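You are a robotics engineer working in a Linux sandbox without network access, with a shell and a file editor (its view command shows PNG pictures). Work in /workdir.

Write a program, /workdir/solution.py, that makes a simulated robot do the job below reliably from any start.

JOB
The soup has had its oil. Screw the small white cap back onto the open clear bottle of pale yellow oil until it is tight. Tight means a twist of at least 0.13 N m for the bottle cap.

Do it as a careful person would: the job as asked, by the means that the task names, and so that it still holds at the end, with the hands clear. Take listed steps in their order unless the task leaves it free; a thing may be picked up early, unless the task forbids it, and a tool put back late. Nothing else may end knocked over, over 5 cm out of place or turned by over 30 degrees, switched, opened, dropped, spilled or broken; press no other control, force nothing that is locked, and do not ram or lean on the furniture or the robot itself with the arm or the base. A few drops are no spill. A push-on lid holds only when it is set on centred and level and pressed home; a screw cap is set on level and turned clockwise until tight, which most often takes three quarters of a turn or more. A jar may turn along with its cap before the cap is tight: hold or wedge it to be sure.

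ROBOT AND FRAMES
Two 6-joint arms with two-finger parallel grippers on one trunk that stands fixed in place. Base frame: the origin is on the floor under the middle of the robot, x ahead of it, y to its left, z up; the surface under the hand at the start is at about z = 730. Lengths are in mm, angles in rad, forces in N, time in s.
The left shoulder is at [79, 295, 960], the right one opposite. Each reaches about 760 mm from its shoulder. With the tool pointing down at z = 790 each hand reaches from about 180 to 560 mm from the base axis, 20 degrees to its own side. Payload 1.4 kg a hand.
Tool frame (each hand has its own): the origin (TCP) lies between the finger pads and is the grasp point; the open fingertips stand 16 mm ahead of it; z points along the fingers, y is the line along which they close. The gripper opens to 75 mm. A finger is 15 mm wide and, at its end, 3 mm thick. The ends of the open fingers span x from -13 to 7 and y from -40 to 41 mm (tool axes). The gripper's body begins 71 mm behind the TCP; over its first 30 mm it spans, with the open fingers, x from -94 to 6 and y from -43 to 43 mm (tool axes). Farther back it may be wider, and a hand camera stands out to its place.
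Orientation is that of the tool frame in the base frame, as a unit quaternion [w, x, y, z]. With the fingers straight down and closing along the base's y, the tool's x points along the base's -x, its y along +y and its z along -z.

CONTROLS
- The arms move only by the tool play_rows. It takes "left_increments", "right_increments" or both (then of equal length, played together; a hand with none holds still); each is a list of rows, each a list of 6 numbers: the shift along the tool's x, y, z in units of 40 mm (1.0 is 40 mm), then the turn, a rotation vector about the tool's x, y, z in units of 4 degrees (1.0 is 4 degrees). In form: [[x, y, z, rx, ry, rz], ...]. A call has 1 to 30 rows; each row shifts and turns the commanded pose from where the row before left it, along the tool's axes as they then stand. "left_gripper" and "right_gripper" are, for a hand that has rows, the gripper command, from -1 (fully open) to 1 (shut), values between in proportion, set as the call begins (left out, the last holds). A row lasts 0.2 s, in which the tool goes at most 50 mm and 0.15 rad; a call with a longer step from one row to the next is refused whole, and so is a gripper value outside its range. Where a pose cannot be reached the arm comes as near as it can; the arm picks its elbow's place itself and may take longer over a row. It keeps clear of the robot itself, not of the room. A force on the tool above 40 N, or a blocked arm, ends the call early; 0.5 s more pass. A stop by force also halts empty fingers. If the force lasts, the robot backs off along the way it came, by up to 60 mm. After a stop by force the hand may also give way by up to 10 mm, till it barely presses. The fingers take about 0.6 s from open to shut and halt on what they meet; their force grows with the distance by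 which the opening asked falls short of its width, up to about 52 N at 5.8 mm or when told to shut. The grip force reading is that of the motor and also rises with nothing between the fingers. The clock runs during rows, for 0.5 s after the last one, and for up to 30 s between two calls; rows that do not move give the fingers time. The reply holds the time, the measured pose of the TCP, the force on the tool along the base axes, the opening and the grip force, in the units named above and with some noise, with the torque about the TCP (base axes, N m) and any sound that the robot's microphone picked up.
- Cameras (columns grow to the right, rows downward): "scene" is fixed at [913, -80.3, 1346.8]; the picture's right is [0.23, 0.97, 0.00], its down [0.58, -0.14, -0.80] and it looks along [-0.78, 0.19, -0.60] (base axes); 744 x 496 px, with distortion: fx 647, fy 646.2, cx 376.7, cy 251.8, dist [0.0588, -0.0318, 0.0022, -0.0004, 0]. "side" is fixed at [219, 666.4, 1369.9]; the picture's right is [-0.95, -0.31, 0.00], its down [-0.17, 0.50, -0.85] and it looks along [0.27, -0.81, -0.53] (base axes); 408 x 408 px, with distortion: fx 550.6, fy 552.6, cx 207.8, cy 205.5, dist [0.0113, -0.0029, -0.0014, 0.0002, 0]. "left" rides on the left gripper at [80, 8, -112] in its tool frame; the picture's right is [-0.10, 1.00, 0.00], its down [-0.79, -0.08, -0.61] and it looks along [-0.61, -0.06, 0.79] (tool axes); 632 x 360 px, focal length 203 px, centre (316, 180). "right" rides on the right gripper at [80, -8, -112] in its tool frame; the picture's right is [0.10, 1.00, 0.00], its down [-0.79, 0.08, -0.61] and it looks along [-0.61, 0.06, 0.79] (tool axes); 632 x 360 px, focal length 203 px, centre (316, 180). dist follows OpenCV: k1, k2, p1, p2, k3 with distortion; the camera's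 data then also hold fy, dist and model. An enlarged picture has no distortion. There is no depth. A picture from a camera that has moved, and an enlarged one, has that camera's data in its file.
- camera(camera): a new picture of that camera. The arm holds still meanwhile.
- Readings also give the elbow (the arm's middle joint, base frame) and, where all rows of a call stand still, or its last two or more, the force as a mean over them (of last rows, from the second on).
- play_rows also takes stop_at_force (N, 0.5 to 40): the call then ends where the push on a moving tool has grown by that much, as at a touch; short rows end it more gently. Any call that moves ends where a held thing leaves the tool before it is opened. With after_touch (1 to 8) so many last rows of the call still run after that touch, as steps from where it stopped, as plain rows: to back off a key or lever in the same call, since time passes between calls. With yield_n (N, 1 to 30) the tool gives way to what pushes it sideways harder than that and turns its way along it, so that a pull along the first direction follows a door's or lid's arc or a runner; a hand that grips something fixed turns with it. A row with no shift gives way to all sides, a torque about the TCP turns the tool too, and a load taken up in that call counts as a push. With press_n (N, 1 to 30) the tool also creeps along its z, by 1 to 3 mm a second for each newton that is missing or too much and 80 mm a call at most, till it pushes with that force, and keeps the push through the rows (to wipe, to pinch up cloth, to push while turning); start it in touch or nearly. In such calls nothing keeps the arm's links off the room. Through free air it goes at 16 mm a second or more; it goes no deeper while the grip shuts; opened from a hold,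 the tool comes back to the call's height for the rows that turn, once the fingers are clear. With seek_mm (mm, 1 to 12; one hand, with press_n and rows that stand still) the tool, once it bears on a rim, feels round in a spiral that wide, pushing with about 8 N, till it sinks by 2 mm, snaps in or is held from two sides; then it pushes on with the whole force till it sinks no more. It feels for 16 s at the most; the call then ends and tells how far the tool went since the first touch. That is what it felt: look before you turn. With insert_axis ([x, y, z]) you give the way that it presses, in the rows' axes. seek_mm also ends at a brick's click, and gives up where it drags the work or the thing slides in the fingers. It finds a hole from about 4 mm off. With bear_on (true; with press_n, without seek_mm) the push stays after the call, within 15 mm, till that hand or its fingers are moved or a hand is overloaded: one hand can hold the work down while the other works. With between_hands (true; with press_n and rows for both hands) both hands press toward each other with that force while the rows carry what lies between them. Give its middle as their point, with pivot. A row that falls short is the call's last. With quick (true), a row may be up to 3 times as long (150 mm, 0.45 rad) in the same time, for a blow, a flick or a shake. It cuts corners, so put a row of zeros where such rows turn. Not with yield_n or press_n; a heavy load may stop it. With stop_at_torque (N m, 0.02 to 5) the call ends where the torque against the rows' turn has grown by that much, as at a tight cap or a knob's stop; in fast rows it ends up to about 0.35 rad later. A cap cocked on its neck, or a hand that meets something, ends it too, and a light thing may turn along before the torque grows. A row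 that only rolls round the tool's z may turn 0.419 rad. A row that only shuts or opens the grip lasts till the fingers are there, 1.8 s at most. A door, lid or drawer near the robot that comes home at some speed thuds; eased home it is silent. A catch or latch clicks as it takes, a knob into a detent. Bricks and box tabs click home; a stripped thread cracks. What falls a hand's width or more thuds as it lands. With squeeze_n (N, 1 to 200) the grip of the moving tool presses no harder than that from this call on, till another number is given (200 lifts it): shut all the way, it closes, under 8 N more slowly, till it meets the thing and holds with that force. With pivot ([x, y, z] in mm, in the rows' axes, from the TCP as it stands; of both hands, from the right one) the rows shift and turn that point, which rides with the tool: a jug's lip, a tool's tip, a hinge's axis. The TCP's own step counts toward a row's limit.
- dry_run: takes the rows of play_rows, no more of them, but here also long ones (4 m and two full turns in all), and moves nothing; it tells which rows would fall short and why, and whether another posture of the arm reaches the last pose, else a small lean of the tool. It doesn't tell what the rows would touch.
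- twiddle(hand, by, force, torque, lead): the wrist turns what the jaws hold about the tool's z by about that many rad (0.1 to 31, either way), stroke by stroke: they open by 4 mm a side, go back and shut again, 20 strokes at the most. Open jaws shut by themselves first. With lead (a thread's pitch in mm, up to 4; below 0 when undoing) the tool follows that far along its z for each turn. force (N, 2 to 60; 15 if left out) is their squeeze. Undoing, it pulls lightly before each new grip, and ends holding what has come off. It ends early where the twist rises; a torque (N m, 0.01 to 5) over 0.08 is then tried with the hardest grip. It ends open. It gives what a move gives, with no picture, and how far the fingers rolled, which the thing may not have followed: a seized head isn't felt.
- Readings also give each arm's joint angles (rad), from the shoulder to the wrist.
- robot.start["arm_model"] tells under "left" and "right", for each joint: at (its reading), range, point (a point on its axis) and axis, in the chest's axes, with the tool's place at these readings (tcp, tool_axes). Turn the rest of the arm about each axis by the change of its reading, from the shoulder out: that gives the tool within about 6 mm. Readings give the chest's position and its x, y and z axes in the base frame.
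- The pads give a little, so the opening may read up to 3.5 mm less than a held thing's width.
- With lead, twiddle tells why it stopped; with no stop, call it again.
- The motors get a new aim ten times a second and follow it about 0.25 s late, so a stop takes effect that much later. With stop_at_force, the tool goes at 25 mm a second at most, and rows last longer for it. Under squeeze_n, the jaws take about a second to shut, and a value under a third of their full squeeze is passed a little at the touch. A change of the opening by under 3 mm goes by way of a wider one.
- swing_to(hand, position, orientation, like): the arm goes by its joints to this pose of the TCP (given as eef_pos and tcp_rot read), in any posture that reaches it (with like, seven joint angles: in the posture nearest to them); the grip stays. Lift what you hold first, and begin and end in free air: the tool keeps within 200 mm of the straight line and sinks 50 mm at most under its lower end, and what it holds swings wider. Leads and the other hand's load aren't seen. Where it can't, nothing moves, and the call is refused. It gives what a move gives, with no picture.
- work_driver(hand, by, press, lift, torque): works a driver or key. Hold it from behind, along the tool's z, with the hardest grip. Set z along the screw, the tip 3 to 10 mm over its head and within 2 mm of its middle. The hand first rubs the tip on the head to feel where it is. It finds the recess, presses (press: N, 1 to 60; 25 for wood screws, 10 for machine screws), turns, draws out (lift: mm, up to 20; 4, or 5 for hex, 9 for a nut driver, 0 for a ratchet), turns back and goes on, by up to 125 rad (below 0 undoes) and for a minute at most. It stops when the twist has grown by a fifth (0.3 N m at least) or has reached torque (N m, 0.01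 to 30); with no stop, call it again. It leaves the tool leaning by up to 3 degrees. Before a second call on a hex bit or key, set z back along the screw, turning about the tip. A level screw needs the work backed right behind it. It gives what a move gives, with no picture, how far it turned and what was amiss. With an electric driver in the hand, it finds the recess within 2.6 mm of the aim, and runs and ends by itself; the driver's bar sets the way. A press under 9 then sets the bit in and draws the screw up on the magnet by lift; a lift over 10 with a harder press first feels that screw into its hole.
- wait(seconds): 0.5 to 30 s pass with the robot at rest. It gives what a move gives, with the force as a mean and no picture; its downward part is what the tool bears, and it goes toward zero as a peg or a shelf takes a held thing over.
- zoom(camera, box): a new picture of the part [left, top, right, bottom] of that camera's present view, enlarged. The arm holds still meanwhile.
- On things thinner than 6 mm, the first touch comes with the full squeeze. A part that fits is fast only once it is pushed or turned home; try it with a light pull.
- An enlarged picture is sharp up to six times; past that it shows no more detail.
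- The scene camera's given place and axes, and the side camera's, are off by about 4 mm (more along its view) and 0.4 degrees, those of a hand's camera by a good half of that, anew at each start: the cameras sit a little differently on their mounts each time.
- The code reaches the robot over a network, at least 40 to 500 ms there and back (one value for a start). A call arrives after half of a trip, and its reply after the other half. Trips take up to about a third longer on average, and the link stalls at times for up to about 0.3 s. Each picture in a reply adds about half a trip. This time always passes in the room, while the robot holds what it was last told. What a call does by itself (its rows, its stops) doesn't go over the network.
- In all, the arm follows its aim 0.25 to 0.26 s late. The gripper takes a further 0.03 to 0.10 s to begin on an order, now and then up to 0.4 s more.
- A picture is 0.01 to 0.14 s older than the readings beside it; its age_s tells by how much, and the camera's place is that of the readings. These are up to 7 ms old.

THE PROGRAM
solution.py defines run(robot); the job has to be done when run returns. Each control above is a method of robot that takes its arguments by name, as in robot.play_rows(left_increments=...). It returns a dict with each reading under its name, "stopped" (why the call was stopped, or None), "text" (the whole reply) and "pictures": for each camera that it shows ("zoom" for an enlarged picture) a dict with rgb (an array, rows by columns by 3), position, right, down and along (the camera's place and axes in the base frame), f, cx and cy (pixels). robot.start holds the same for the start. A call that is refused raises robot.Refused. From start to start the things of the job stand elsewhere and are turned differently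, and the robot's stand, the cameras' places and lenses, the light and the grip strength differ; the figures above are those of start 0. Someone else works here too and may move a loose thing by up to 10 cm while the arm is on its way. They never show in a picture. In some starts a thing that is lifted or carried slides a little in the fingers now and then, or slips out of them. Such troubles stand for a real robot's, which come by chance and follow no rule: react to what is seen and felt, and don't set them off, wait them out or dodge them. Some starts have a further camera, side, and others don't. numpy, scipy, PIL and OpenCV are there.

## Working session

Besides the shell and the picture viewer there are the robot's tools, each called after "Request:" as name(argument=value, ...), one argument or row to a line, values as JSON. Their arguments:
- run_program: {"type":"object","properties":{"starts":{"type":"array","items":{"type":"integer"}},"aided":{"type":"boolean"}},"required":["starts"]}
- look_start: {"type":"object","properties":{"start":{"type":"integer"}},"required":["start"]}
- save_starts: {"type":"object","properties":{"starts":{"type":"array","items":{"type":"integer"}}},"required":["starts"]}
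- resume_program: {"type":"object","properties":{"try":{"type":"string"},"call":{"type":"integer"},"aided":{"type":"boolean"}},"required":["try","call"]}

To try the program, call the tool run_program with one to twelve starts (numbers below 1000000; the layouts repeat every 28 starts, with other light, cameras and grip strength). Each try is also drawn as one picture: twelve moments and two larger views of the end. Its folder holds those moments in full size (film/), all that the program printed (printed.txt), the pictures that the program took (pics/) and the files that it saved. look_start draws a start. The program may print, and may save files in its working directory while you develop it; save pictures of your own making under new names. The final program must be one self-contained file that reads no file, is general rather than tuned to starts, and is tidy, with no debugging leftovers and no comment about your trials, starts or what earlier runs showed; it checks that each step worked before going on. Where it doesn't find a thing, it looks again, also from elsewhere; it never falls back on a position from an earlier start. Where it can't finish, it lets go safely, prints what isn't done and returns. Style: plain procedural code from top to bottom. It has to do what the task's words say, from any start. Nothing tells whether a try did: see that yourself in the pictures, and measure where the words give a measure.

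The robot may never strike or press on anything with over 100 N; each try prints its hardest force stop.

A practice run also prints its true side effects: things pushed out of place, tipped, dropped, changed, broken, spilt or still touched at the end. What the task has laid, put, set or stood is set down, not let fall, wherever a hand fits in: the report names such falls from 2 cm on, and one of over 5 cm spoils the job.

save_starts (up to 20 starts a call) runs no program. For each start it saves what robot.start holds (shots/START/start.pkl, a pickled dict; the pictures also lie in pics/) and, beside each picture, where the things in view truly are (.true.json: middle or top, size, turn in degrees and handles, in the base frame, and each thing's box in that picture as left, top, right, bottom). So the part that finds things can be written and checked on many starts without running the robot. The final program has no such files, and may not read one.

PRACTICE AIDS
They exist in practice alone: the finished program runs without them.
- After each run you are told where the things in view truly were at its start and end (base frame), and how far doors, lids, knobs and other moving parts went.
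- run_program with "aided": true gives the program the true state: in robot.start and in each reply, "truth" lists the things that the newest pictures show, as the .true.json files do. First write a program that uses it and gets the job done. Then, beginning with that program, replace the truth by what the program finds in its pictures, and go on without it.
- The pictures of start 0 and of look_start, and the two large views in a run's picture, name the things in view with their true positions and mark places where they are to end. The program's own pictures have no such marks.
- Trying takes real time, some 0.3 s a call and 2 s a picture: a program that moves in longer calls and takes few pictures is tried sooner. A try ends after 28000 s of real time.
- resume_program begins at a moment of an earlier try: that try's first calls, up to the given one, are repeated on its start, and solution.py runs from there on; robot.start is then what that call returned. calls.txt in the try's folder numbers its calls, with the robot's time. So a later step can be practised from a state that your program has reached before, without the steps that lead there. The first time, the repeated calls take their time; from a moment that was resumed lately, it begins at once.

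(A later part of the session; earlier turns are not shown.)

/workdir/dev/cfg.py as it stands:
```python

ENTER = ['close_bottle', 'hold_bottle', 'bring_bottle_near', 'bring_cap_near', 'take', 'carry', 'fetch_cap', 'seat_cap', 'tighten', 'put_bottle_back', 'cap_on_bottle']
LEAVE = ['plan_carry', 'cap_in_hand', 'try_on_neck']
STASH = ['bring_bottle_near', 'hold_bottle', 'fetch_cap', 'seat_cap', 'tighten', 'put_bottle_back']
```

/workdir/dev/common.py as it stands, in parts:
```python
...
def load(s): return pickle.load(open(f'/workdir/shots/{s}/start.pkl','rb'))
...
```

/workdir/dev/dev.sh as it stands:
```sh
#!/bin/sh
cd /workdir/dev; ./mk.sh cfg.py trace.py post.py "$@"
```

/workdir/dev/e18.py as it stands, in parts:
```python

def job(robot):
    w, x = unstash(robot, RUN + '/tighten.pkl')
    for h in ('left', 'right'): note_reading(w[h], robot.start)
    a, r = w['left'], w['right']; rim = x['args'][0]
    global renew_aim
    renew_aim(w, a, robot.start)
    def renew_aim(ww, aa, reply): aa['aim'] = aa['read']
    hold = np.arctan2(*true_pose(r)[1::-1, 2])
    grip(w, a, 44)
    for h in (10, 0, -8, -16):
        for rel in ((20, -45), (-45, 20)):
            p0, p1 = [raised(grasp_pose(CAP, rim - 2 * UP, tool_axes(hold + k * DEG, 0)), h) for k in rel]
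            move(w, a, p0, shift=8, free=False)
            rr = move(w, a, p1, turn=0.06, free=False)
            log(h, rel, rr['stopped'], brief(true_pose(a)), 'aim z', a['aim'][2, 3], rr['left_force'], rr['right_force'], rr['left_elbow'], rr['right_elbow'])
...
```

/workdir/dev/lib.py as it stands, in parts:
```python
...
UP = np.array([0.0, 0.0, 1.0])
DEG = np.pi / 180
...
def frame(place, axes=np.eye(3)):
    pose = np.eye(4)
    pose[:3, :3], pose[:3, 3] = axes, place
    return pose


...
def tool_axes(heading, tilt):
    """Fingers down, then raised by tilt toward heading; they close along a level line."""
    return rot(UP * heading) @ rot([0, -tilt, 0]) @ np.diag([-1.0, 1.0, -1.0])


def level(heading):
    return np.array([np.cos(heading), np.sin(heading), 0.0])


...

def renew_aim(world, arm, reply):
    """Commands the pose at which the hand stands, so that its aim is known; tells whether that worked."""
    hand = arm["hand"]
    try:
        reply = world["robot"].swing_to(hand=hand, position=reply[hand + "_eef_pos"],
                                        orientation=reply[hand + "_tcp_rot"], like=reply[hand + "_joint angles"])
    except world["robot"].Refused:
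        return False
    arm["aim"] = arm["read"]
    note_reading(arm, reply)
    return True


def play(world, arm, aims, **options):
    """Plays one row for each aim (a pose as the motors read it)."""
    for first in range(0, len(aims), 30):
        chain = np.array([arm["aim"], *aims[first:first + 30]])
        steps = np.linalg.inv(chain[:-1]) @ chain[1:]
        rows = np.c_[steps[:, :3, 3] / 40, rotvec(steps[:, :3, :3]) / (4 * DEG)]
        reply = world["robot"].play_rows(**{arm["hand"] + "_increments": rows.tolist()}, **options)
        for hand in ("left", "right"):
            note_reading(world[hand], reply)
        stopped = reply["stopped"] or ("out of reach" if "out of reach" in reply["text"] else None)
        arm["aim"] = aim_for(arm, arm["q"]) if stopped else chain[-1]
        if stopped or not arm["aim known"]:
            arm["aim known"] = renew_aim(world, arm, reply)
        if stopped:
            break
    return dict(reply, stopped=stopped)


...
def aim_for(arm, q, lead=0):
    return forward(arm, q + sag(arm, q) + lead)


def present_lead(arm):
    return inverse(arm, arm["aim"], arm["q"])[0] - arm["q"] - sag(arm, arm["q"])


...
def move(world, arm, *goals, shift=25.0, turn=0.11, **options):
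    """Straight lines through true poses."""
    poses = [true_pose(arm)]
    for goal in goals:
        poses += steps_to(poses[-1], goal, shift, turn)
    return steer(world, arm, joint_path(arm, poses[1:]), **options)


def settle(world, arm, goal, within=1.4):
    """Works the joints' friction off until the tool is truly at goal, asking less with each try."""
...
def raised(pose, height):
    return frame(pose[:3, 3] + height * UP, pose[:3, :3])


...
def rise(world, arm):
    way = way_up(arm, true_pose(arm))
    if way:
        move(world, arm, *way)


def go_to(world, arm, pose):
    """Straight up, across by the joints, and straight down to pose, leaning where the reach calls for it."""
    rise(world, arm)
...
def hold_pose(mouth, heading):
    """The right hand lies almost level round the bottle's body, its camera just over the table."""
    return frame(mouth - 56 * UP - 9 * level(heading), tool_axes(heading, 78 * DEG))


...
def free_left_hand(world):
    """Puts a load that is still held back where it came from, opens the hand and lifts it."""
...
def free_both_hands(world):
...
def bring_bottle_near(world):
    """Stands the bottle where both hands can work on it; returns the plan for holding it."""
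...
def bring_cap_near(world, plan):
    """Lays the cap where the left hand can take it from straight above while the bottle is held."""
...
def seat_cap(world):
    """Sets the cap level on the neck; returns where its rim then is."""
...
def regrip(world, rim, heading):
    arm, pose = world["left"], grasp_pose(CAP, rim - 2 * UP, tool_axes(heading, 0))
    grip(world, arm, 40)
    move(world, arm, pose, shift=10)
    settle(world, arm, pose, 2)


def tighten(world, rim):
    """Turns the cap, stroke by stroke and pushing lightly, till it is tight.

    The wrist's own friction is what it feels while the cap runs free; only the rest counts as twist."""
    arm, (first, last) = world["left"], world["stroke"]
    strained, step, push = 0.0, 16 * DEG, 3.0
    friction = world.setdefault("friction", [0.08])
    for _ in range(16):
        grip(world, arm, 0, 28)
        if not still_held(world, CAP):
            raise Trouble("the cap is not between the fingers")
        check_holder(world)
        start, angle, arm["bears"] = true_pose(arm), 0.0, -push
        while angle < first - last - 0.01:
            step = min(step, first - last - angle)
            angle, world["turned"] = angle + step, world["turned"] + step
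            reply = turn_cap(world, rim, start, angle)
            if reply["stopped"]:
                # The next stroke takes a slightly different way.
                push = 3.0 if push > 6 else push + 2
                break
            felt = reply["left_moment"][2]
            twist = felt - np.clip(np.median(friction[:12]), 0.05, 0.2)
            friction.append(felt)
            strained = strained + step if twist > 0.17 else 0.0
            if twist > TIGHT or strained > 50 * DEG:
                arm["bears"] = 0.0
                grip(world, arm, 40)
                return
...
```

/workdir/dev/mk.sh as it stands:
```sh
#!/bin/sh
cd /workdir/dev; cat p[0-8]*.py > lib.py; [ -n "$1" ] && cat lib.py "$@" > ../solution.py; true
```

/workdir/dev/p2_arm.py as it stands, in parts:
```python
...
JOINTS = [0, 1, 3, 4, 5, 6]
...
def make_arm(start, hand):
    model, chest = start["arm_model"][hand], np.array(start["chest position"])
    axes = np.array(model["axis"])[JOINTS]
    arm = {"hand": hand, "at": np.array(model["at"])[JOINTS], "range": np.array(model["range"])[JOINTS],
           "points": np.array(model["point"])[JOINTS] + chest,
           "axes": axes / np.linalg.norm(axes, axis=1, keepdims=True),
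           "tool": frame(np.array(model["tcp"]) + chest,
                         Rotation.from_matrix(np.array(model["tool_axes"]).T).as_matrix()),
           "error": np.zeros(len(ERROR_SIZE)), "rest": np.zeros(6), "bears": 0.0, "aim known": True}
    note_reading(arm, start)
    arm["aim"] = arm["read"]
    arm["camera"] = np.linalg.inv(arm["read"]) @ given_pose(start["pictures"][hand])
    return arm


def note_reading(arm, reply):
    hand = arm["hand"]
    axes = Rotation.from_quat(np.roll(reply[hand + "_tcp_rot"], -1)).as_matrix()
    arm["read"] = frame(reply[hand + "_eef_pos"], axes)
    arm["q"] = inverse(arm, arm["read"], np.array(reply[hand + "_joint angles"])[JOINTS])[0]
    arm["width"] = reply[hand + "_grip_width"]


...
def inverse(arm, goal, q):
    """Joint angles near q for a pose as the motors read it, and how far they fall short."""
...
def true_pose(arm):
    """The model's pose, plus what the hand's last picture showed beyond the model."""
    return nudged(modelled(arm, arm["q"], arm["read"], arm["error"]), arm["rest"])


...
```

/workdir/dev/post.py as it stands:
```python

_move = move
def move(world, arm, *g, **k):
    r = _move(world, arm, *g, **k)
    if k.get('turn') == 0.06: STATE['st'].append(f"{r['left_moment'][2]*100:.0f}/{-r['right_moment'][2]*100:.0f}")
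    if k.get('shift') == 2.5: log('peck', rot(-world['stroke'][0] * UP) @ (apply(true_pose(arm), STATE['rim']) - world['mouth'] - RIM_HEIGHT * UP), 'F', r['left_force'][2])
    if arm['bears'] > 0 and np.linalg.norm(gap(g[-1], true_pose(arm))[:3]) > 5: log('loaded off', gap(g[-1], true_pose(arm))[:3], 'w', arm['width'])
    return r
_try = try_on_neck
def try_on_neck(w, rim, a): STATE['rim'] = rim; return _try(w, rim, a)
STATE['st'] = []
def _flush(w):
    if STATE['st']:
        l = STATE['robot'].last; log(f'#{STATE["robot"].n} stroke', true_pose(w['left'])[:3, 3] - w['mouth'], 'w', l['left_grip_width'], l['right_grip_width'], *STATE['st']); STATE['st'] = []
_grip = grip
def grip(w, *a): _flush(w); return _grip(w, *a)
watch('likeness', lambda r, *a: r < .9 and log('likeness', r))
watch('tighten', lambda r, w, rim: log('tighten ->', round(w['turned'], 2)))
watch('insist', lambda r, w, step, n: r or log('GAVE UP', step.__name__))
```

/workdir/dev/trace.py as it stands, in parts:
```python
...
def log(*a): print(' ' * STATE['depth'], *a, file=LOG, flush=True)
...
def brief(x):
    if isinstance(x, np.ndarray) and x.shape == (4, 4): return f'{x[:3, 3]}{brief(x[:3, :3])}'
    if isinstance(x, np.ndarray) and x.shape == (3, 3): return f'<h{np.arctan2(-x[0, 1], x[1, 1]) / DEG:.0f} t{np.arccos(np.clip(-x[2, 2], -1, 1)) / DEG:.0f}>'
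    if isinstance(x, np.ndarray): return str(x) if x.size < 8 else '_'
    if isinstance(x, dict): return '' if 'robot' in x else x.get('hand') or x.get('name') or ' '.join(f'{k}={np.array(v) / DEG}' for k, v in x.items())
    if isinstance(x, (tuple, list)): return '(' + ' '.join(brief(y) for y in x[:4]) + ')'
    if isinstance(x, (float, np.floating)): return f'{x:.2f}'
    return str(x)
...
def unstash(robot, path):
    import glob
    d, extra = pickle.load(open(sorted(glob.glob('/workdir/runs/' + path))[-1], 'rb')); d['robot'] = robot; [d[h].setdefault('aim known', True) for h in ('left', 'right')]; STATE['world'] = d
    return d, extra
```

```bash
cd /workdir/dev; cat > e16.py <<'EOF'


def job(robot):
    w, x = unstash(robot, '036_start329506/seat_cap.pkl')
    for h in ('left', 'right'): note_reading(w[h], robot.start)
    a, r = w['left'], w['right']; w.pop('load')
    renew_aim(w, a, robot.start)
    rim = np.array([393.4, 101.2, 876.6]); w['turned'] = 0.5
    regrip(w, rim, w['stroke'][0])
    p = raised(true_pose(r), -8)
    grip(w, r, 55); move(w, r, p, shift=4); settle(w, r, p, 2); grip(w, r, 0, 10); grip(w, r, 0)
    log('right', brief(r['read']))
    global grip, play
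    _g, _p = grip, play
    def grip(ww, a, *k):
        r = _g(ww, a, *k); log('relaxed', present_lead(a) * 1e3); return r
    def play(ww, a, aims, **k):
        r = _p(ww, a, aims, **k); t = [l for l in r['text'].split('\n') if 'joints allow' in l]
        if t: log('TEXT', t[0][:150])
        return r
    tighten(w, rim)
    free_left_hand(w)
    free_both_hands(w)
EOF
python3 - <<'EOF'
s=open('/workdir/dev/e16.py').read()
s=s.replace("    global grip, play\n","").replace("def job(robot):\n","def job(robot):\n    global grip, play\n")
open('/workdir/dev/e16.py','w').write(s)
EOF
./dev.sh e16.py
```

```text
(no output)
```

Request:
resume_program(
  try="036_start329506",
  call=103,
)

```text
start 329506: the program ran to its end; ended at 306 s after 69 calls; force stops 0; side effects: none; picture: runs/046_start329506/film.png
truly, at the start (base frame, mm): almond oil bottle middle [501.0, 11.0, 805.0], turned 143.0 degrees; marrow piece middle [461.0, -141.0, 825.0], turned 90.0 degrees; bottle cap middle [452.0, -256.0, 867.0], turned 87.0 degrees; green pepper piece middle [477.0, -172.0, 825.0], turned 90.0 degrees; tomato piece middle [484.0, -145.0, 821.0], turned 90.0 degrees; green pepper piece middle [489.0, -102.0, 824.0], turned 90.0 degrees; marrow piece middle [500.0, -123.0, 823.0], turned 90.0 degrees; marrow piece middle [498.0, -181.0, 824.0], turned 90.0 degrees; onion piece middle [504.0, -86.0, 825.0], turned 90.0 degrees; cabbage piece middle [505.0, -74.0, 825.0], turned 90.0 degrees; cabbage piece middle [518.0, -100.0, 825.0], turned 90.0 degrees; green pepper piece middle [520.0, -114.0, 825.0], turned 90.0 degrees; olive oil bottle middle [452.0, -256.0, 804.0], turned 87.0 degrees; marrow piece middle [516.0, -201.0, 825.0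], turned 90.0 degrees; tomato piece middle [528.0, -143.0, 820.0], turned 90.0 degrees; onion piece middle [526.0, -178.0, 823.0], turned 90.0 degrees
truly, at the end (base frame, mm): almond oil bottle middle [394.0, 105.0, 802.0], turned 145.0 degrees; bottle cap middle [394.0, 105.0, 870.0], turned -94.0 degrees; salt shaker middle [410.0, 420.0, 774.0], turned 100.0 degrees; onion piece middle [521.0, -55.0, 823.0], turned 90.0 degrees; cabbage piece middle [505.0, -74.0, 825.0], turned 90.0 degrees; onion piece middle [504.0, -86.0, 825.0], turned 90.0 degrees; marrow piece middle [558.0, -42.0, 825.0], turned 90.0 degrees; green pepper piece middle [489.0, -102.0, 824.0], turned 90.0 degrees; onion piece middle [528.0, -80.0, 823.0], turned 90.0 degrees; pumpkin piece middle [556.0, -62.0, 822.0], turned 90.0 degrees; cabbage piece middle [518.0, -100.0, 825.0], turned 90.0 degrees; pepper shaker middle [400.0, 500.0, 774.0], turned 70.0 degrees; green pepper piece middle [520.0, -114.0, 825.0], turned 90.0 degrees; marrow piece middle [500.0, -123.0, 823.0], turned 90.0 degrees; tomato piece middle [551.0, -90.0, 822.0], turned 90.0 degrees; marrow piece middle [461.0, -141.0, 825.0], turned 90.0 degrees
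```

```bash
cd /workdir/runs; d=$(ls -d 04*_start329506 | tail -1); echo $d; sed 's/  */ /g' $d/log.txt | cut -c1-200
```

```text
046_start329506
 grip right 10 -> 35.6
 grip right 200 -> 35.6
 right [387.5 106.9 818.7]<h53 t79>
 #10 t=221 tighten [393.4 101.2 876.6]
 TEXT left joints allow a turn about the tool's z of: [4.014, -0.175]
 TEXT left joints allow a turn about the tool's z of: [4.014, -0.175]
 relaxed [ 1.5 0.3 -1.4 5.5 0. -1.2]
 TEXT left joints allow a turn about the tool's z of: [3.665, -0.524]
 TEXT left joints allow a turn about the tool's z of: [3.316, -0.698]
 TEXT left joints allow a turn about the tool's z of: [3.142, -1.047]
 TEXT left joints allow a turn about the tool's z of: [2.793, -1.396]
 TEXT left joints allow a turn about the tool's z of: [2.793, -1.396]
 #17 stroke [0.2 0.5 4.9] w 24.7 35.6 11/1 7/4 8/2 11/3 7/-3
 TEXT left joints allow a turn about the tool's z of: [2.793, -1.396]
 relaxed [ 1.2 0.6 -8.6 2.5 -1.1 -0.9]
 TEXT left joints allow a turn about the tool's z of: [4.014, -0.175]
 TEXT left joints allow a turn about the tool's z of: [4.014, -0.175]
 TEXT left joints allow a turn about the tool's z of: [4.014, -0.175]
 relaxed [ 0.4 -1.9 -1.1 3.9 -1.8 0.4]
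 TEXT left joints allow a turn about the tool's z of: [3.665, -0.524]
 TEXT left joints allow a turn about the tool's z of: [3.316, -0.698]
 TEXT left joints allow a turn about the tool's z of: [3.142, -1.047]
 TEXT left joints allow a turn about the tool's z of: [2.793, -1.396]
 TEXT left joints allow a turn about the tool's z of: [2.793, -1.396]
 #26 stroke [0.4 0.5 3.2] w 25.1 35.6 9/-2 7/1 7/1 6/2 11/2
 TEXT left joints allow a turn about the tool's z of: [2.793, -1.396]
 relaxed [ 2.1 1.1 -7.4 4.6 1. -0.1]
 TEXT left joints allow a turn about the tool's z of: [4.014, -0.175]
 TEXT left joints allow a turn about the tool's z of: [4.014, -0.175]
 TEXT left joints allow a turn about the tool's z of: [4.014, -0.175]
 relaxed [-2.8 2.9 -5.4 7.7 -1.7 -4.2]
 TEXT left joints allow a turn about the tool's z of: [3.84, -0.349]
 TEXT left joints allow a turn about the tool's z of: [3.665, -0.524]
 TEXT left joints allow a turn about the tool's z of: [3.491, -0.698]
 TEXT left joints allow a turn about the tool's z of: [3.316, -0.698]
 TEXT left joints allow a turn about the tool's z of: [3.316, -0.873]
 TEXT left joints allow a turn about the tool's z of: [3.142, -1.047]
 TEXT left joints allow a turn about the tool's z of: [2.967, -1.222]
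 TEXT left joints allow a turn about the tool's z of: [2.793, -1.396]
 TEXT left joints allow a turn about the tool's z of: [2.793, -1.396]
 #39 stroke [-0.7 0.5 4.8] w 24.6 35.6 6/1 7/-0 8/2 7/-0 6/-3 10/-0 9/2 9/4 9/2
 TEXT left joints allow a turn about the tool's z of: [2.793, -1.396]
 relaxed [ 1.5 1.1 -1. -0.1 0. -0.5]
 TEXT left joints allow a turn about the tool's z of: [4.014, -0.175]
 TEXT left joints allow a turn about the tool's z of: [4.014, -0.175]
 settle left [ 1.4 -0.3 1.4]
 TEXT left joints allow a turn about the tool's z of: [4.014, -0.175]
 TEXT left joints allow a turn about the tool's z of: [4.014, -0.175]
 relaxed [-1.1 0.8 -0.6 5.2 -1.7 0.2]
 TEXT left joints allow a turn about the tool's z of: [3.84, -0.349]
 TEXT left joints allow a turn about the tool's z of: [3.665, -0.524]
 TEXT left joints allow a turn about the tool's z of: [3.491, -0.698]
 TEXT left joints allow a turn about the tool's z of: [3.316, -0.698]
 TEXT left joints allow a turn about the tool's z of: [3.316, -0.873]
 TEXT left joints allow a turn about the tool's z of: [3.142, -1.047]
 TEXT left joints allow a turn about the tool's z of: [2.967, -1.222]
 TEXT left joints allow a turn about the tool's z of: [2.793, -1.396]
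 TEXT left joints allow a turn about the tool's z of: [2.793, -1.396]
 #53 stroke [-1.1 0.7 4.1] w 25.0 35.6 5/-0 6/1 6/-1 5/-1 6/2 11/-2 14/7 17/10 22/9
 TEXT left joints allow a turn about the tool's z of: [2.793, -1.396]
 relaxed [ 1.8 -1.5 3.4 -3.4 1.1 -0.2]
 TEXT left joints allow a turn about the tool's z of: [4.014, -0.175]
 TEXT left joints allow a turn about the tool's z of: [4.014, -0.175]
 TEXT left joints allow a turn about the tool's z of: [4.014, -0.175]
 relaxed [-1.7 3.1 -5.4 7.4 -1.7 -4.4]
 TEXT left joints allow a turn about the tool's z of: [3.84, -0.349]
 TEXT left joints allow a turn about the tool's z of: [3.84, -0.349]
 TEXT left joints allow a turn about the tool's z of: [3.84, -0.349]
 TEXT left joints allow a turn about the tool's z of: [3.665, -0.349]
 TEXT left joints allow a turn about the tool's z of: [3.665, -0.524]
 TEXT left joints allow a turn about the tool's z of: [3.665, -0.524]
 #63 stroke [-0.5 -1.5 4.5] w 24.9 35.6 19/12 24/14 25/17 29/20 28/14 45/30
 TEXT left joints allow a turn about the tool's z of: [3.665, -0.524]
 relaxed [-0.7 -4.8 -0.6 -1.8 -0.1 -0.9]
 tighten -> 5.35
 TEXT left joints allow a turn about the tool's z of: [3.665, -0.524]
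 TEXT left joints allow a turn about the tool's z of: [1.92, -2.269]
 TEXT right joints allow a turn about the tool's z of: [1.92, -2.094]
 relaxed [ 0.4 -1. -0.2 2.4 0.6 -2.5]
 TEXT right joints allow a turn about the tool's z of: [1.92, -2.094]
 relaxed [-0.9 1.4 0.3 -3.5 -2.8 0.4]
 TEXT right joints allow a turn about the tool's z of: [1.92, -2.094]
 end 69 305.9 real 258
```

```bash
cd /workdir/dev; cp lib.py oldlib.py; python3 - <<'EOF'
def sub(f, a, b):
    s = open(f).read(); assert s.count(a) == 1, (f, a, s.count(a)); open(f, 'w').write(s.replace(a, b))
s = open('p4_move.py').read()
a, b = s.index('def renew_aim'), s.index('def play')
s = s[:a] + '''def renew_aim(world, arm):
    """Commands the pose at which the hand stands, so that its aim is known; tells whether that worked."""
    try:
        reply = world["robot"].swing_to(hand=arm["hand"], **arm["stand"])
    except world["robot"].Refused:
        return False
    arm["aim"] = arm["read"]
    note_reading(arm, reply)
    return True


''' + s[b:]
open('p4_move.py', 'w').write(s)
sub('p4_move.py', '''        stopped = reply["stopped"] or ("out of reach" if "out of reach" in reply["text"] else None)
        arm["aim"] = aim_for(arm, arm["q"]) if stopped else chain[-1]
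        if stopped or not arm["aim known"]:
            arm["aim known"] = renew_aim(world, arm, reply)
        if stopped:
            break
    return dict(reply, stopped=stopped)
''', '''        arm["aim"] = chain[-1]
        if reply["stopped"] or "out of reach" in reply["text"]:
            arm["aim"], arm["aim in doubt"] = aim_for(arm, arm["q"]), True
            renew_aim(world, arm)
            return dict(reply, stopped=reply["stopped"] or "out of reach")
    return reply
''')
sub('p4_move.py', '''    if way:
        move(world, arm, *way)
''', '''    if way:
        move(world, arm, *way)
    if arm["aim in doubt"]:
        arm["aim in doubt"] = not renew_aim(world, arm)
''')
sub('p2_arm.py', '"aim known": True', '"aim in doubt": False')
sub('p2_arm.py', '''    hand = arm["hand"]
    axes = Rotation.from_quat(np.roll(reply[hand + "_tcp_rot"], -1)).as_matrix()
    arm["read"] = frame(reply[hand + "_eef_pos"], axes)
    arm["q"] = inverse(arm, arm["read"], np.array(reply[hand + "_joint angles"])[JOINTS])[0]
    arm["width"] = reply[hand + "_grip_width"]
''', '''    place, quaternion, angles, arm["width"] = (
        reply[f"{arm['hand']}_{name}"] for name in ("eef_pos", "tcp_rot", "joint angles", "grip_width"))
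    arm["stand"] = {"position": place, "orientation": quaternion, "like": angles}
    arm["read"] = frame(place, Rotation.from_quat(np.roll(quaternion, -1)).as_matrix())
    arm["q"] = inverse(arm, arm["read"], np.array(angles)[JOINTS])[0]
''')
sub('p8_job.py', 'strained, step, push = 0.0, 16 * DEG, 3.0', 'strained, step = 0.0, 16 * DEG')
sub('p8_job.py', 'true_pose(arm), 0.0, -push', 'true_pose(arm), 0.0, -3.0')
sub('p8_job.py', '''                # The next stroke takes a slightly different way.
                push = 3.0 if push > 6 else push + 2
''', '')
sub('p7_plan.py', 'frame(mouth - 56 * UP - 9 * level(heading), tool_axes(heading, 78 * DEG))', 'frame(mouth - 61 * UP - 9 * level(heading), tool_axes(heading, 77 * DEG))')
sub('trace.py', "setdefault('aim known', True)", "setdefault('aim in doubt', False)")
EOF
./mk.sh; cat > t19.py <<'EOF'
import pickle, glob, sys, importlib, numpy as np
from multiprocessing import Pool
def one(d):
    out = []
    for name in ('oldlib', 'lib'):
        L = importlib.import_module(name)
        w, _ = pickle.load(open(d + '/bring_bottle_near.pkl', 'rb'))
        moves = []
        L.shift_thing = lambda world, thing, top, target, axes, lift: moves.append(f"{thing['name'][0]}{target[:2].round().astype(int)}/{lift}")
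        try:
            plan = L.bring_bottle_near(w); L.bring_cap_near(w, plan)
            out.append(f"h{plan['heading']/L.DEG:.0f} s{(plan['stroke'][0]-plan['stroke'][1])/L.DEG:.0f} " + ' '.join(moves))
        except L.Trouble as e: out.append('TROUBLE ' + str(e))
    s = int(d.split('start')[-1])
    return s % 28, s, out
if __name__ == '__main__':
    ds = [d for r in sys.argv[1:] for d in glob.glob(f'/workdir/runs/{r}_*')]
    same = 0
    for l, s, (a, b) in sorted(Pool(4).map(one, ds)):
        if a != b: print(l, s, a, '=>', b)
        else: same += 1
    print('same', same)
EOF
time python3 t19.py 029 032 036 035
```

```text
3 486867 h75 s40 c[500 140]/18 => h70 s45 c[500 140]/18
same 37
real	3m7.617s
user	5m42.004s
sys	0m22.378s
```

```bash
cd /workdir/dev; ls; cat dev.sh mk.sh; wc -l p*.py lib.py
```

```text
cache.py
capset.py
cfg.py
common.py
dbg.py
dev.sh
e1.py
e10.py
e11.py
e12.py
e13.py
e14.py
e15.py
e16.py
e17.py
e18.py
e19.py
e2.py
e3.py
e4.py
e5.py
e6.py
e7.py
e8.py
e9.py
kin.py
last.sh
lib.py
lib_032.bak
mk.sh
old_p8.txt
oldlib.py
p0_head.py
p1_cam.py
p2_arm.py
p3_survey.py
p4_move.py
p5_see.py
p6_find.py
p7_plan.py
p8_job.py
post.py
reg.py
sum.py
sv.py
t1.py
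t10.py
t11.py
t12.py
t13.py
t14.py
t15.py
t16.py
t17.py
t18.py
t19.py
t2.py
t3.py
t4.py
t5.py
t6.py
t7.py
t8.py
t9.py
trace.py
#!/bin/sh
cd /workdir/dev; ./mk.sh cfg.py trace.py post.py "$@"
#!/bin/sh
cd /workdir/dev; cat p[0-8]*.py > lib.py; [ -n "$1" ] && cat lib.py "$@" > ../solution.py; true
    61 p0_head.py
    46 p1_cam.py
    99 p2_arm.py
   203 p3_survey.py
   161 p4_move.py
   121 p5_see.py
   123 p6_find.py
   104 p7_plan.py
   445 p8_job.py
    19 post.py
  1363 lib.py
  2745 total
```

```bash
cd /workdir/dev; cat p0*.py p1*.py p2*.py p3*.py
```

```text
"""Screw the small white cap onto the open oil bottle.

Lengths are in mm and angles in rad.  A pose is a 4x4 matrix in the base frame.
"""
import cv2
import numpy as np
from scipy import ndimage
from scipy.spatial.transform import Rotation

TABLE = 730.0
UP = np.array([0.0, 0.0, 1.0])
DEG = np.pi / 180


class Trouble(Exception):
    """A step did not work; the text says what is not done."""


# ---------------------------------------------------------------- geometry

def rot(vector):
    return Rotation.from_rotvec(vector).as_matrix()


def rotvec(matrix):
    return Rotation.from_matrix(matrix).as_rotvec()


def frame(place, axes=np.eye(3)):
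    pose = np.eye(4)
    pose[:3, :3], pose[:3, 3] = axes, place
    return pose


def apply(pose, points):
    return np.asarray(points, float) @ pose[:3, :3].T + pose[:3, 3]


def nudged(pose, step):
    """The pose shifted by step[:3] and turned about its own origin by step[3:], in base axes."""
    return frame(pose[:3, 3] + step[:3], rot(step[3:]) @ pose[:3, :3])


def gap(pose, goal):
    """The step that nudges pose onto goal."""
    return np.r_[goal[:3, 3] - pose[:3, 3], rotvec(goal[:3, :3] @ pose[:3, :3].T)]


def tool_axes(heading, tilt):
    """Fingers down, then raised by tilt toward heading; they close along a level line."""
    return rot(UP * heading) @ rot([0, -tilt, 0]) @ np.diag([-1.0, 1.0, -1.0])


def level(heading):
    return np.array([np.cos(heading), np.sin(heading), 0.0])


def wrap(angle, period=2 * np.pi):
    return (angle + period / 2) % period - period / 2


# ---------------------------------------------------------------- cameras

def given_pose(picture):
    axes = np.c_[picture["right"], picture["down"], picture["along"]]
    return frame(picture["position"], Rotation.from_matrix(axes).as_matrix())


def project(view, points):
    """Pixel coordinates of base-frame points; far outside the picture for those behind it."""
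    d = (np.asarray(points) - view["pose"][:3, 3]) @ view["pose"][:3, :3]
    depth = np.maximum(d[..., 2], 1e-3)
    x, y = d[..., 0] / depth, d[..., 1] / depth
    if view.get("dist") is not None:
        k1, k2, p1, p2, k3 = view["dist"]
        r2 = np.minimum(x * x + y * y, 1.0)
        scale = 1 + r2 * (k1 + r2 * (k2 + r2 * k3))
        x, y = (x * scale + 2 * p1 * x * y + p2 * (r2 + 2 * x * x),
                y * scale + 2 * p2 * x * y + p1 * (r2 + 2 * y * y))
    pixels = np.stack([view["f"] * x + view["cx"], view.get("fy", view["f"]) * y + view["cy"]], -1) - 0.5
    pixels[d[..., 2] < 1] = -1e4
    return np.clip(pixels, -1e4, 1e4).astype(np.float32)


def sample(view, image, points):
    """The image's values at a 2-D array of base-frame points, and which of them are in view."""
    pixels = project(view, points)
    rows, columns = image.shape[:2]
    seen = (pixels.min(-1) > 0) & (pixels[..., 0] < columns - 1) & (pixels[..., 1] < rows - 1)
    return cv2.remap(image, pixels, None, cv2.INTER_LINEAR, borderMode=cv2.BORDER_REPLICATE), seen


def on_table(pose, rays):
    """Where rays, given in a camera's axes, meet the table."""
    rays = rays @ pose[:3, :3].T
    return pose[:3, 3] + rays * (TABLE - pose[2, 3]) / rays[:, 2:]


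def blur(image, sigma):
    return cv2.GaussianBlur(image, (0, 0), sigma)


def grid(xs, ys, z):
    x, y = np.meshgrid(xs, ys, indexing="ij")
    return np.stack([x, y, np.full_like(x, z)], -1).astype(np.float32)


# ---------------------------------------------------------------- arms

JOINTS = [0, 1, 3, 4, 5, 6]
# Expected size of an arm's reading errors: six joint offsets, the tool's shift and turn on
# the wrist, and the shift of the whole arm.
ERROR_SIZE = np.r_[[0.5 * DEG] * 3, [1.5 * DEG] * 3, [8.0] * 3, [2.5 * DEG] * 3, [4.0] * 3]


def make_arm(start, hand):
    model, chest = start["arm_model"][hand], np.array(start["chest position"])
    axes = np.array(model["axis"])[JOINTS]
    arm = {"hand": hand, "at": np.array(model["at"])[JOINTS], "range": np.array(model["range"])[JOINTS],
           "points": np.array(model["point"])[JOINTS] + chest,
           "axes": axes / np.linalg.norm(axes, axis=1, keepdims=True),
           "tool": frame(np.array(model["tcp"]) + chest,
                         Rotation.from_matrix(np.array(model["tool_axes"]).T).as_matrix()),
           "error": np.zeros(len(ERROR_SIZE)), "rest": np.zeros(6), "bears": 0.0, "aim in doubt": False}
    note_reading(arm, start)
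    arm["aim"] = arm["read"]
    arm["camera"] = np.linalg.inv(arm["read"]) @ given_pose(start["pictures"][hand])
    return arm


def note_reading(arm, reply):
    place, quaternion, angles, arm["width"] = (
        reply[f"{arm['hand']}_{name}"] for name in ("eef_pos", "tcp_rot", "joint angles", "grip_width"))
    arm["stand"] = {"position": place, "orientation": quaternion, "like": angles}
    arm["read"] = frame(place, Rotation.from_quat(np.roll(quaternion, -1)).as_matrix())
    arm["q"] = inverse(arm, arm["read"], np.array(angles)[JOINTS])[0]


def linkage(arm, q):
    """The tool's pose at these joint angles, and a point and the direction of each joint's axis."""
    chain, points, axes = np.eye(4), [], []
    for point, axis, turn in zip(arm["points"], arm["axes"], rot(arm["axes"] * (q - arm["at"])[:, None])):
        points.append(apply(chain, point))
        axes.append(chain[:3, :3] @ axis)
        chain = chain @ frame(point - turn @ point, turn)
    return chain @ arm["tool"], np.array(points), np.array(axes)


def forward(arm, q):
    return linkage(arm, q)[0]


def inverse(arm, goal, q):
    """Joint angles near q for a pose as the motors read it, and how far they fall short."""
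    weight = np.r_[1, 1, 1, 200, 200, 200]
    for _ in range(40):
        pose, points, axes = linkage(arm, q)
        miss = gap(pose, goal) * weight
        jacobian = np.c_[np.cross(axes, pose[:3, 3] - points), axes].T * weight[:, None]
        if np.linalg.norm(miss) < 0.02:
            break
        step = np.linalg.solve(jacobian.T @ jacobian + 50 * np.eye(6), jacobian.T @ miss)
        q = np.clip(q + step / max(1, np.abs(step).max() / 0.4), *arm["range"].T)
    return q, np.linalg.norm(miss)


def modelled(arm, q, read, error):
    """The tool's true pose, by the error model, where the motors read q and read."""
    pose = nudged(read, gap(forward(arm, q), forward(arm, q + error[:6])))
    return frame(error[12:]) @ pose @ frame(error[6:9], rot(error[9:12]))


def true_pose(arm):
    """The model's pose, plus what the hand's last picture showed beyond the model."""
    return nudged(modelled(arm, arm["q"], arm["read"], arm["error"]), arm["rest"])


def joints_for(arm, goal, q):
    """The joint readings near q at which the tool is truly at goal, and how far they fall short."""
    error = arm["error"]
    bare = frame(-error[12:]) @ nudged(goal, -arm["rest"]) @ np.linalg.inv(frame(error[6:9], rot(error[9:12])))
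    q, short = inverse(arm, bare, q + error[:6])
    return q - error[:6], short


def hand_parts(arm, opening):
    """Points that fill each convex part of the hand, in the tool frame."""
    near, side = opening / 2, arm["camera"][1, 3]
    wide = max(45, near + 28)
    # Each part runs from one cross-section (x from, x to, y from, y to, z) to another.
    sections = [[(-94, 7, -wide, wide, -56), (-94, 7, -wide, wide, -90)],
                [(-75, -13, -31, 31, -90), (-75, -13, -31, 31, -136)],
                [(-120, -13, -33, 33, -136), (-120, -13, -33, 33, -200)],
                [(-85, 10, -40, 40, -200), (-85, 35, -40, 40, -310)],
                [(-13, 76, side - 12, side + 12, -120), (-13, 76, side - 12, side + 12, -136)],
                [(70, 100, side - 15, side + 15, -113), (70, 100, side - 15, side + 15, -137)]]
    for sign in (-1, 1):
        finger = [(front, 7, sign * near, sign * (near + thick), z)
                  for front, thick, z in ((-5, 3, 16), (-40, 16, -22), (-94, 28, -56))]
        sections += [finger[:2], finger[1:]]
    a, b, c = np.mgrid[0:1:9j, 0:1:9j, 0:1:7j].reshape(3, -1, 1)
    first, last = np.array(sections, float).transpose(1, 2, 0)[:, :, None]
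    x0, x1, y0, y1, z = first + c * (last - first)
    return np.stack([x0 + a * (x1 - x0), y0 + b * (y1 - y0), z], -1).transpose(1, 0, 2)


# ---------------------------------------------------------------- where the cameras truly are
# The tablecloth's print is matched between pictures.  One adjustment then gives the true pose
# of every picture and the errors of both arms.

CELL = 1.5
CLOTH = grid(np.arange(100, 900, CELL), np.arange(-600, 700, CELL), TABLE)
PATCH = 16
FIXED_SIZE = np.r_[[6.0] * 3, [0.4 * DEG] * 3]
REST_SIZE = np.r_[[1.0] * 3, [0.25 * DEG] * 3]


def cloth_print(view):
    """The picture's red pattern laid onto the table, and where whole patches of it are sharp."""
    rgb = view["rgb"].astype(np.float32)
    red, seen = sample(view, (rgb[..., 0] - rgb[..., 1]) / (rgb.sum(2) + 60), CLOTH)
    offset = CLOTH - view["pose"][:3, 3].astype(np.float32)
    seen &= (offset @ view["pose"][:3, 2]) ** 2 < 6 * view["f"] * (view["pose"][2, 3] - TABLE)
    pattern = (blur(red, 1) - blur(red, 6)) * seen
    usable = cv2.erode(seen.astype(np.uint8), np.ones((2 * PATCH + 1,) * 2, np.uint8)) > 0
    usable &= cv2.blur(pattern ** 2, (2 * PATCH + 1,) * 2) > 0.005 ** 2
    return {"pattern": pattern, "usable": usable, "pose": view["pose"]}


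def mosaic(views):
    """One print made of those of all pictures whose pose is known."""
    prints = [cloth_print(view) for view in views if view["arm"] is None or view["matches"]][:4]
    weights = [blur(one["usable"].astype(np.float32), 10) + 1e-4 for one in prints]
    return {"pattern": sum(one["pattern"] * weight for one, weight in zip(prints, weights)) / sum(weights),
            "usable": np.any([one["usable"] for one in prints], axis=0)}


def match_prints(new, old, reach):
    """Table points of the new print, and the points of the old one that look the same."""
    m = int(reach / CELL)
    edge, here, there = PATCH + m, [], []
    cells = np.argwhere((new["usable"] & old["usable"])[edge:-edge:16, edge:-edge:16]) * 16 + edge
    for i, j in cells:
        score = cv2.matchTemplate(old["pattern"][i - edge:i + edge + 1, j - edge:j + edge + 1],
                                  new["pattern"][i - PATCH:i + PATCH + 1, j - PATCH:j + PATCH + 1],
                                  cv2.TM_CCOEFF_NORMED)
        peaks = (score > 0.72) & (score == cv2.dilate(score, np.ones((5, 5), np.uint8)))
        for a, b in np.argwhere(peaks[1:-1, 1:-1]) + 1:
            low, high = score[[a - 1, a], [b, b - 1]], score[[a + 1, a], [b, b + 1]]
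            shift = np.array([a, b]) - m + 0.5 * (low - high) / (low + high - 2 * score[a, b] - 1e-6)
            here.append(CLOTH[i, j])
            there.append(CLOTH[i, j] + CELL * np.r_[shift, 0])
    return np.array(here, float).reshape(-1, 3), np.array(there, float).reshape(-1, 3)


def table_jacobian(pose, points):
    """How the table points that a camera sees move when the camera is nudged."""
    rays = points - pose[:3, 3]
    motion = np.concatenate([np.broadcast_to(np.eye(3), (len(rays), 3, 3)),
                             np.cross(np.eye(3), rays[:, None]).transpose(0, 2, 1)], 2)
    return (motion - rays[:, :, None] / rays[:, 2, None, None] * motion[:, 2:])[:, :2]


def rays_to(pose, points):
    return (points - pose[:3, 3]) @ pose[:3, :3]


def agreeing(here, there, tolerance):
    if len(here) < 12:
        return np.zeros(len(here), bool)
    chosen = cv2.findHomography(here[:, :2], there[:, :2], cv2.RANSAC, tolerance)[1].ravel() > 0
    return chosen & (chosen.sum() >= 10)


def rough_pose(view, old, anchor):
    """The pose that fits the old print and moves the anchor least: the print repeats."""
    here, there = match_prints(cloth_print(view), old, 60)
    best, least = view["pose"], 45.0
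    for _ in range(6):
        chosen = agreeing(here, there, 3.0)
        if not chosen.any():
            break
        pose, rays = view["pose"], rays_to(view["pose"], here[chosen])
        for _ in range(4):
            points = on_table(pose, rays)
            rows = np.vstack([table_jacobian(pose, points).reshape(-1, 6), np.diag([0.1] * 3 + [10] * 3)])
            miss = np.r_[(there[chosen] - points)[:, :2].ravel(), np.zeros(6)]
            pose = nudged(pose, np.linalg.lstsq(rows, miss, rcond=None)[0])
        moved = np.linalg.norm(apply(pose @ np.linalg.inv(view["pose"]), anchor) - anchor)
        if moved < least:
            best, least = pose, moved
        here, there = here[~chosen], there[~chosen]
    return best


def expected_pose(view, error):
    arm = view["arm"]
    return modelled(arm, view["q"], view["read"], error) @ arm["camera"]


def adjust(world):
    """Least-squares poses of all pictures and errors of both arms."""
    views, arms, count = world["views"], [world["left"], world["right"]], len(ERROR_SIZE)
    first = 6 * len(views)
    for _ in range(3):
        normal, pull = np.zeros((first + 2 * count,) * 2), np.zeros(first + 2 * count)

        def add(columns, rows, miss):
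            normal[np.ix_(columns, columns)] += rows.T @ rows
            pull[columns] += rows.T @ miss

        for k, arm in enumerate(arms):
            add(first + k * count + np.arange(count), np.diag(1 / ERROR_SIZE), -arm["error"] / ERROR_SIZE)
        for k, view in enumerate(views):
            own = 6 * k + np.arange(6)
            if view["arm"] is None:
                add(own, np.diag(1 / FIXED_SIZE), gap(view["pose"], given_pose(view)) / FIXED_SIZE)
                continue
            error = view["arm"]["error"]
            expected = expected_pose(view, error)
            if "slope" not in view or k == len(views) - 1:
                view["slope"] = np.array([gap(expected, expected_pose(view, error + step)) / step.sum()
                                          for step in np.diag(0.01 * ERROR_SIZE)]).T
            columns = np.r_[own, first + (view["arm"] is arms[1]) * count + np.arange(count)]
            add(columns, np.c_[np.eye(6), -view["slope"]] / REST_SIZE[:, None],
                gap(view["pose"], expected) / REST_SIZE)
        for a, rays_a, b, rays_b in world["links"]:
            here, there = on_table(views[a]["pose"], rays_a), on_table(views[b]["pose"], rays_b)
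            miss = (there - here)[:, :2]
            spread = np.sqrt(1 + (miss ** 2).sum(1, keepdims=True) / (1 + 4 * np.median(miss ** 2)))
            rows = np.concatenate([table_jacobian(views[a]["pose"], here),
                                   -table_jacobian(views[b]["pose"], there)], 2)
            add(np.r_[6 * a + np.arange(6), 6 * b + np.arange(6)],
                (rows / spread[:, :, None]).reshape(-1, 12), (miss / spread).ravel())
        step = np.linalg.solve(normal, pull)
        for k, view in enumerate(views):
            view["pose"] = nudged(view["pose"], step[6 * k:6 * k + 6])
        for k, arm in enumerate(arms):
            arm["error"] = arm["error"] + step[first + k * count:first + (k + 1) * count]
    for view in views:
        if view["arm"] is not None:
            arm = view["arm"]
            arm["rest"] = gap(modelled(arm, view["q"], view["read"], arm["error"]),
                              view["pose"] @ np.linalg.inv(arm["camera"]))


def survey(world, name, picture):
    """Adds a picture to the adjustment and returns it as a view with its true pose."""
    arm, views = world.get(name), world["views"]
    view = dict(picture, name=name, arm=arm, pose=given_pose(picture), matches=0)
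    anchor = np.array([450.0, 0.0, TABLE])
    if arm is not None:
        view.update(q=arm["q"], read=arm["read"], pose=true_pose(arm) @ arm["camera"])
        anchor = true_pose(arm)[:3, 3]
    if views and not any(old["name"] == name and old["matches"] for old in views):
        view["pose"] = rough_pose(view, mosaic(views), anchor)
    partners = [k for k, old in enumerate(views) if "print" in old]
    views.append(view)
    links = world["links"]
    for reach in (20, 5):
        new, world["links"], view["matches"] = cloth_print(view), list(links), 0
        for k in partners:
            if np.abs(gap(views[k]["print"]["pose"], views[k]["pose"]) / REST_SIZE).max() > 1.5:
                views[k]["print"] = cloth_print(views[k])
            old = views[k]["print"]
            here, there = match_prints(new, old, reach)
            chosen = agreeing(here, there, 1.5)
            if chosen.any():
                world["links"].append((len(views) - 1, rays_to(new["pose"], here[chosen]),
                                       k, rays_to(old["pose"], there[chosen])))
                view["matches"] += chosen.sum()
        adjust(world)
    view["print"] = cloth_print(view)
    for old in [old for old in views if old["name"] == name][1:-2]:
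        old.pop("print", None)
    return view


def make_world(robot):
    start = robot.start
    world = {"robot": robot, "views": [], "links": []}
    world.update(left=make_arm(start, "left"), right=make_arm(start, "right"))
    world["cameras"] = [name for name in ("scene", "side", "right", "left") if name in start["pictures"]]
    for name in world["cameras"]:
        survey(world, name, start["pictures"][name])
    return world


def look(world, name):
    """A new picture with its true pose."""
    picture = world["robot"].camera(camera=name)["pictures"][name]
    if name in ("left", "right"):
        return survey(world, name, picture)
    return dict(next(view for view in world["views"] if view["name"] == name), rgb=picture["rgb"])


def close_up(world, view, point, radius):
    """An enlarged picture round a point, from a camera that has not moved since view."""
    u, v = project(view, np.array([point]))[0]
    rows, columns = view["rgb"].shape[:2]
    half = np.clip(view["f"] * radius / ((point - view["pose"][:3, 3]) @ view["pose"][:3, 2]),
                   rows / 12, rows / 2)
    wide = half * columns / rows
    u, v = np.clip(u, wide, columns - wide), np.clip(v, half, rows - half)
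    box = [int(u - wide), int(v - half), int(u + wide), int(v + half)]
    picture = world["robot"].zoom(camera=view["name"], box=box)["pictures"]["zoom"]
    return dict(picture, name=view["name"], pose=view["pose"])
```

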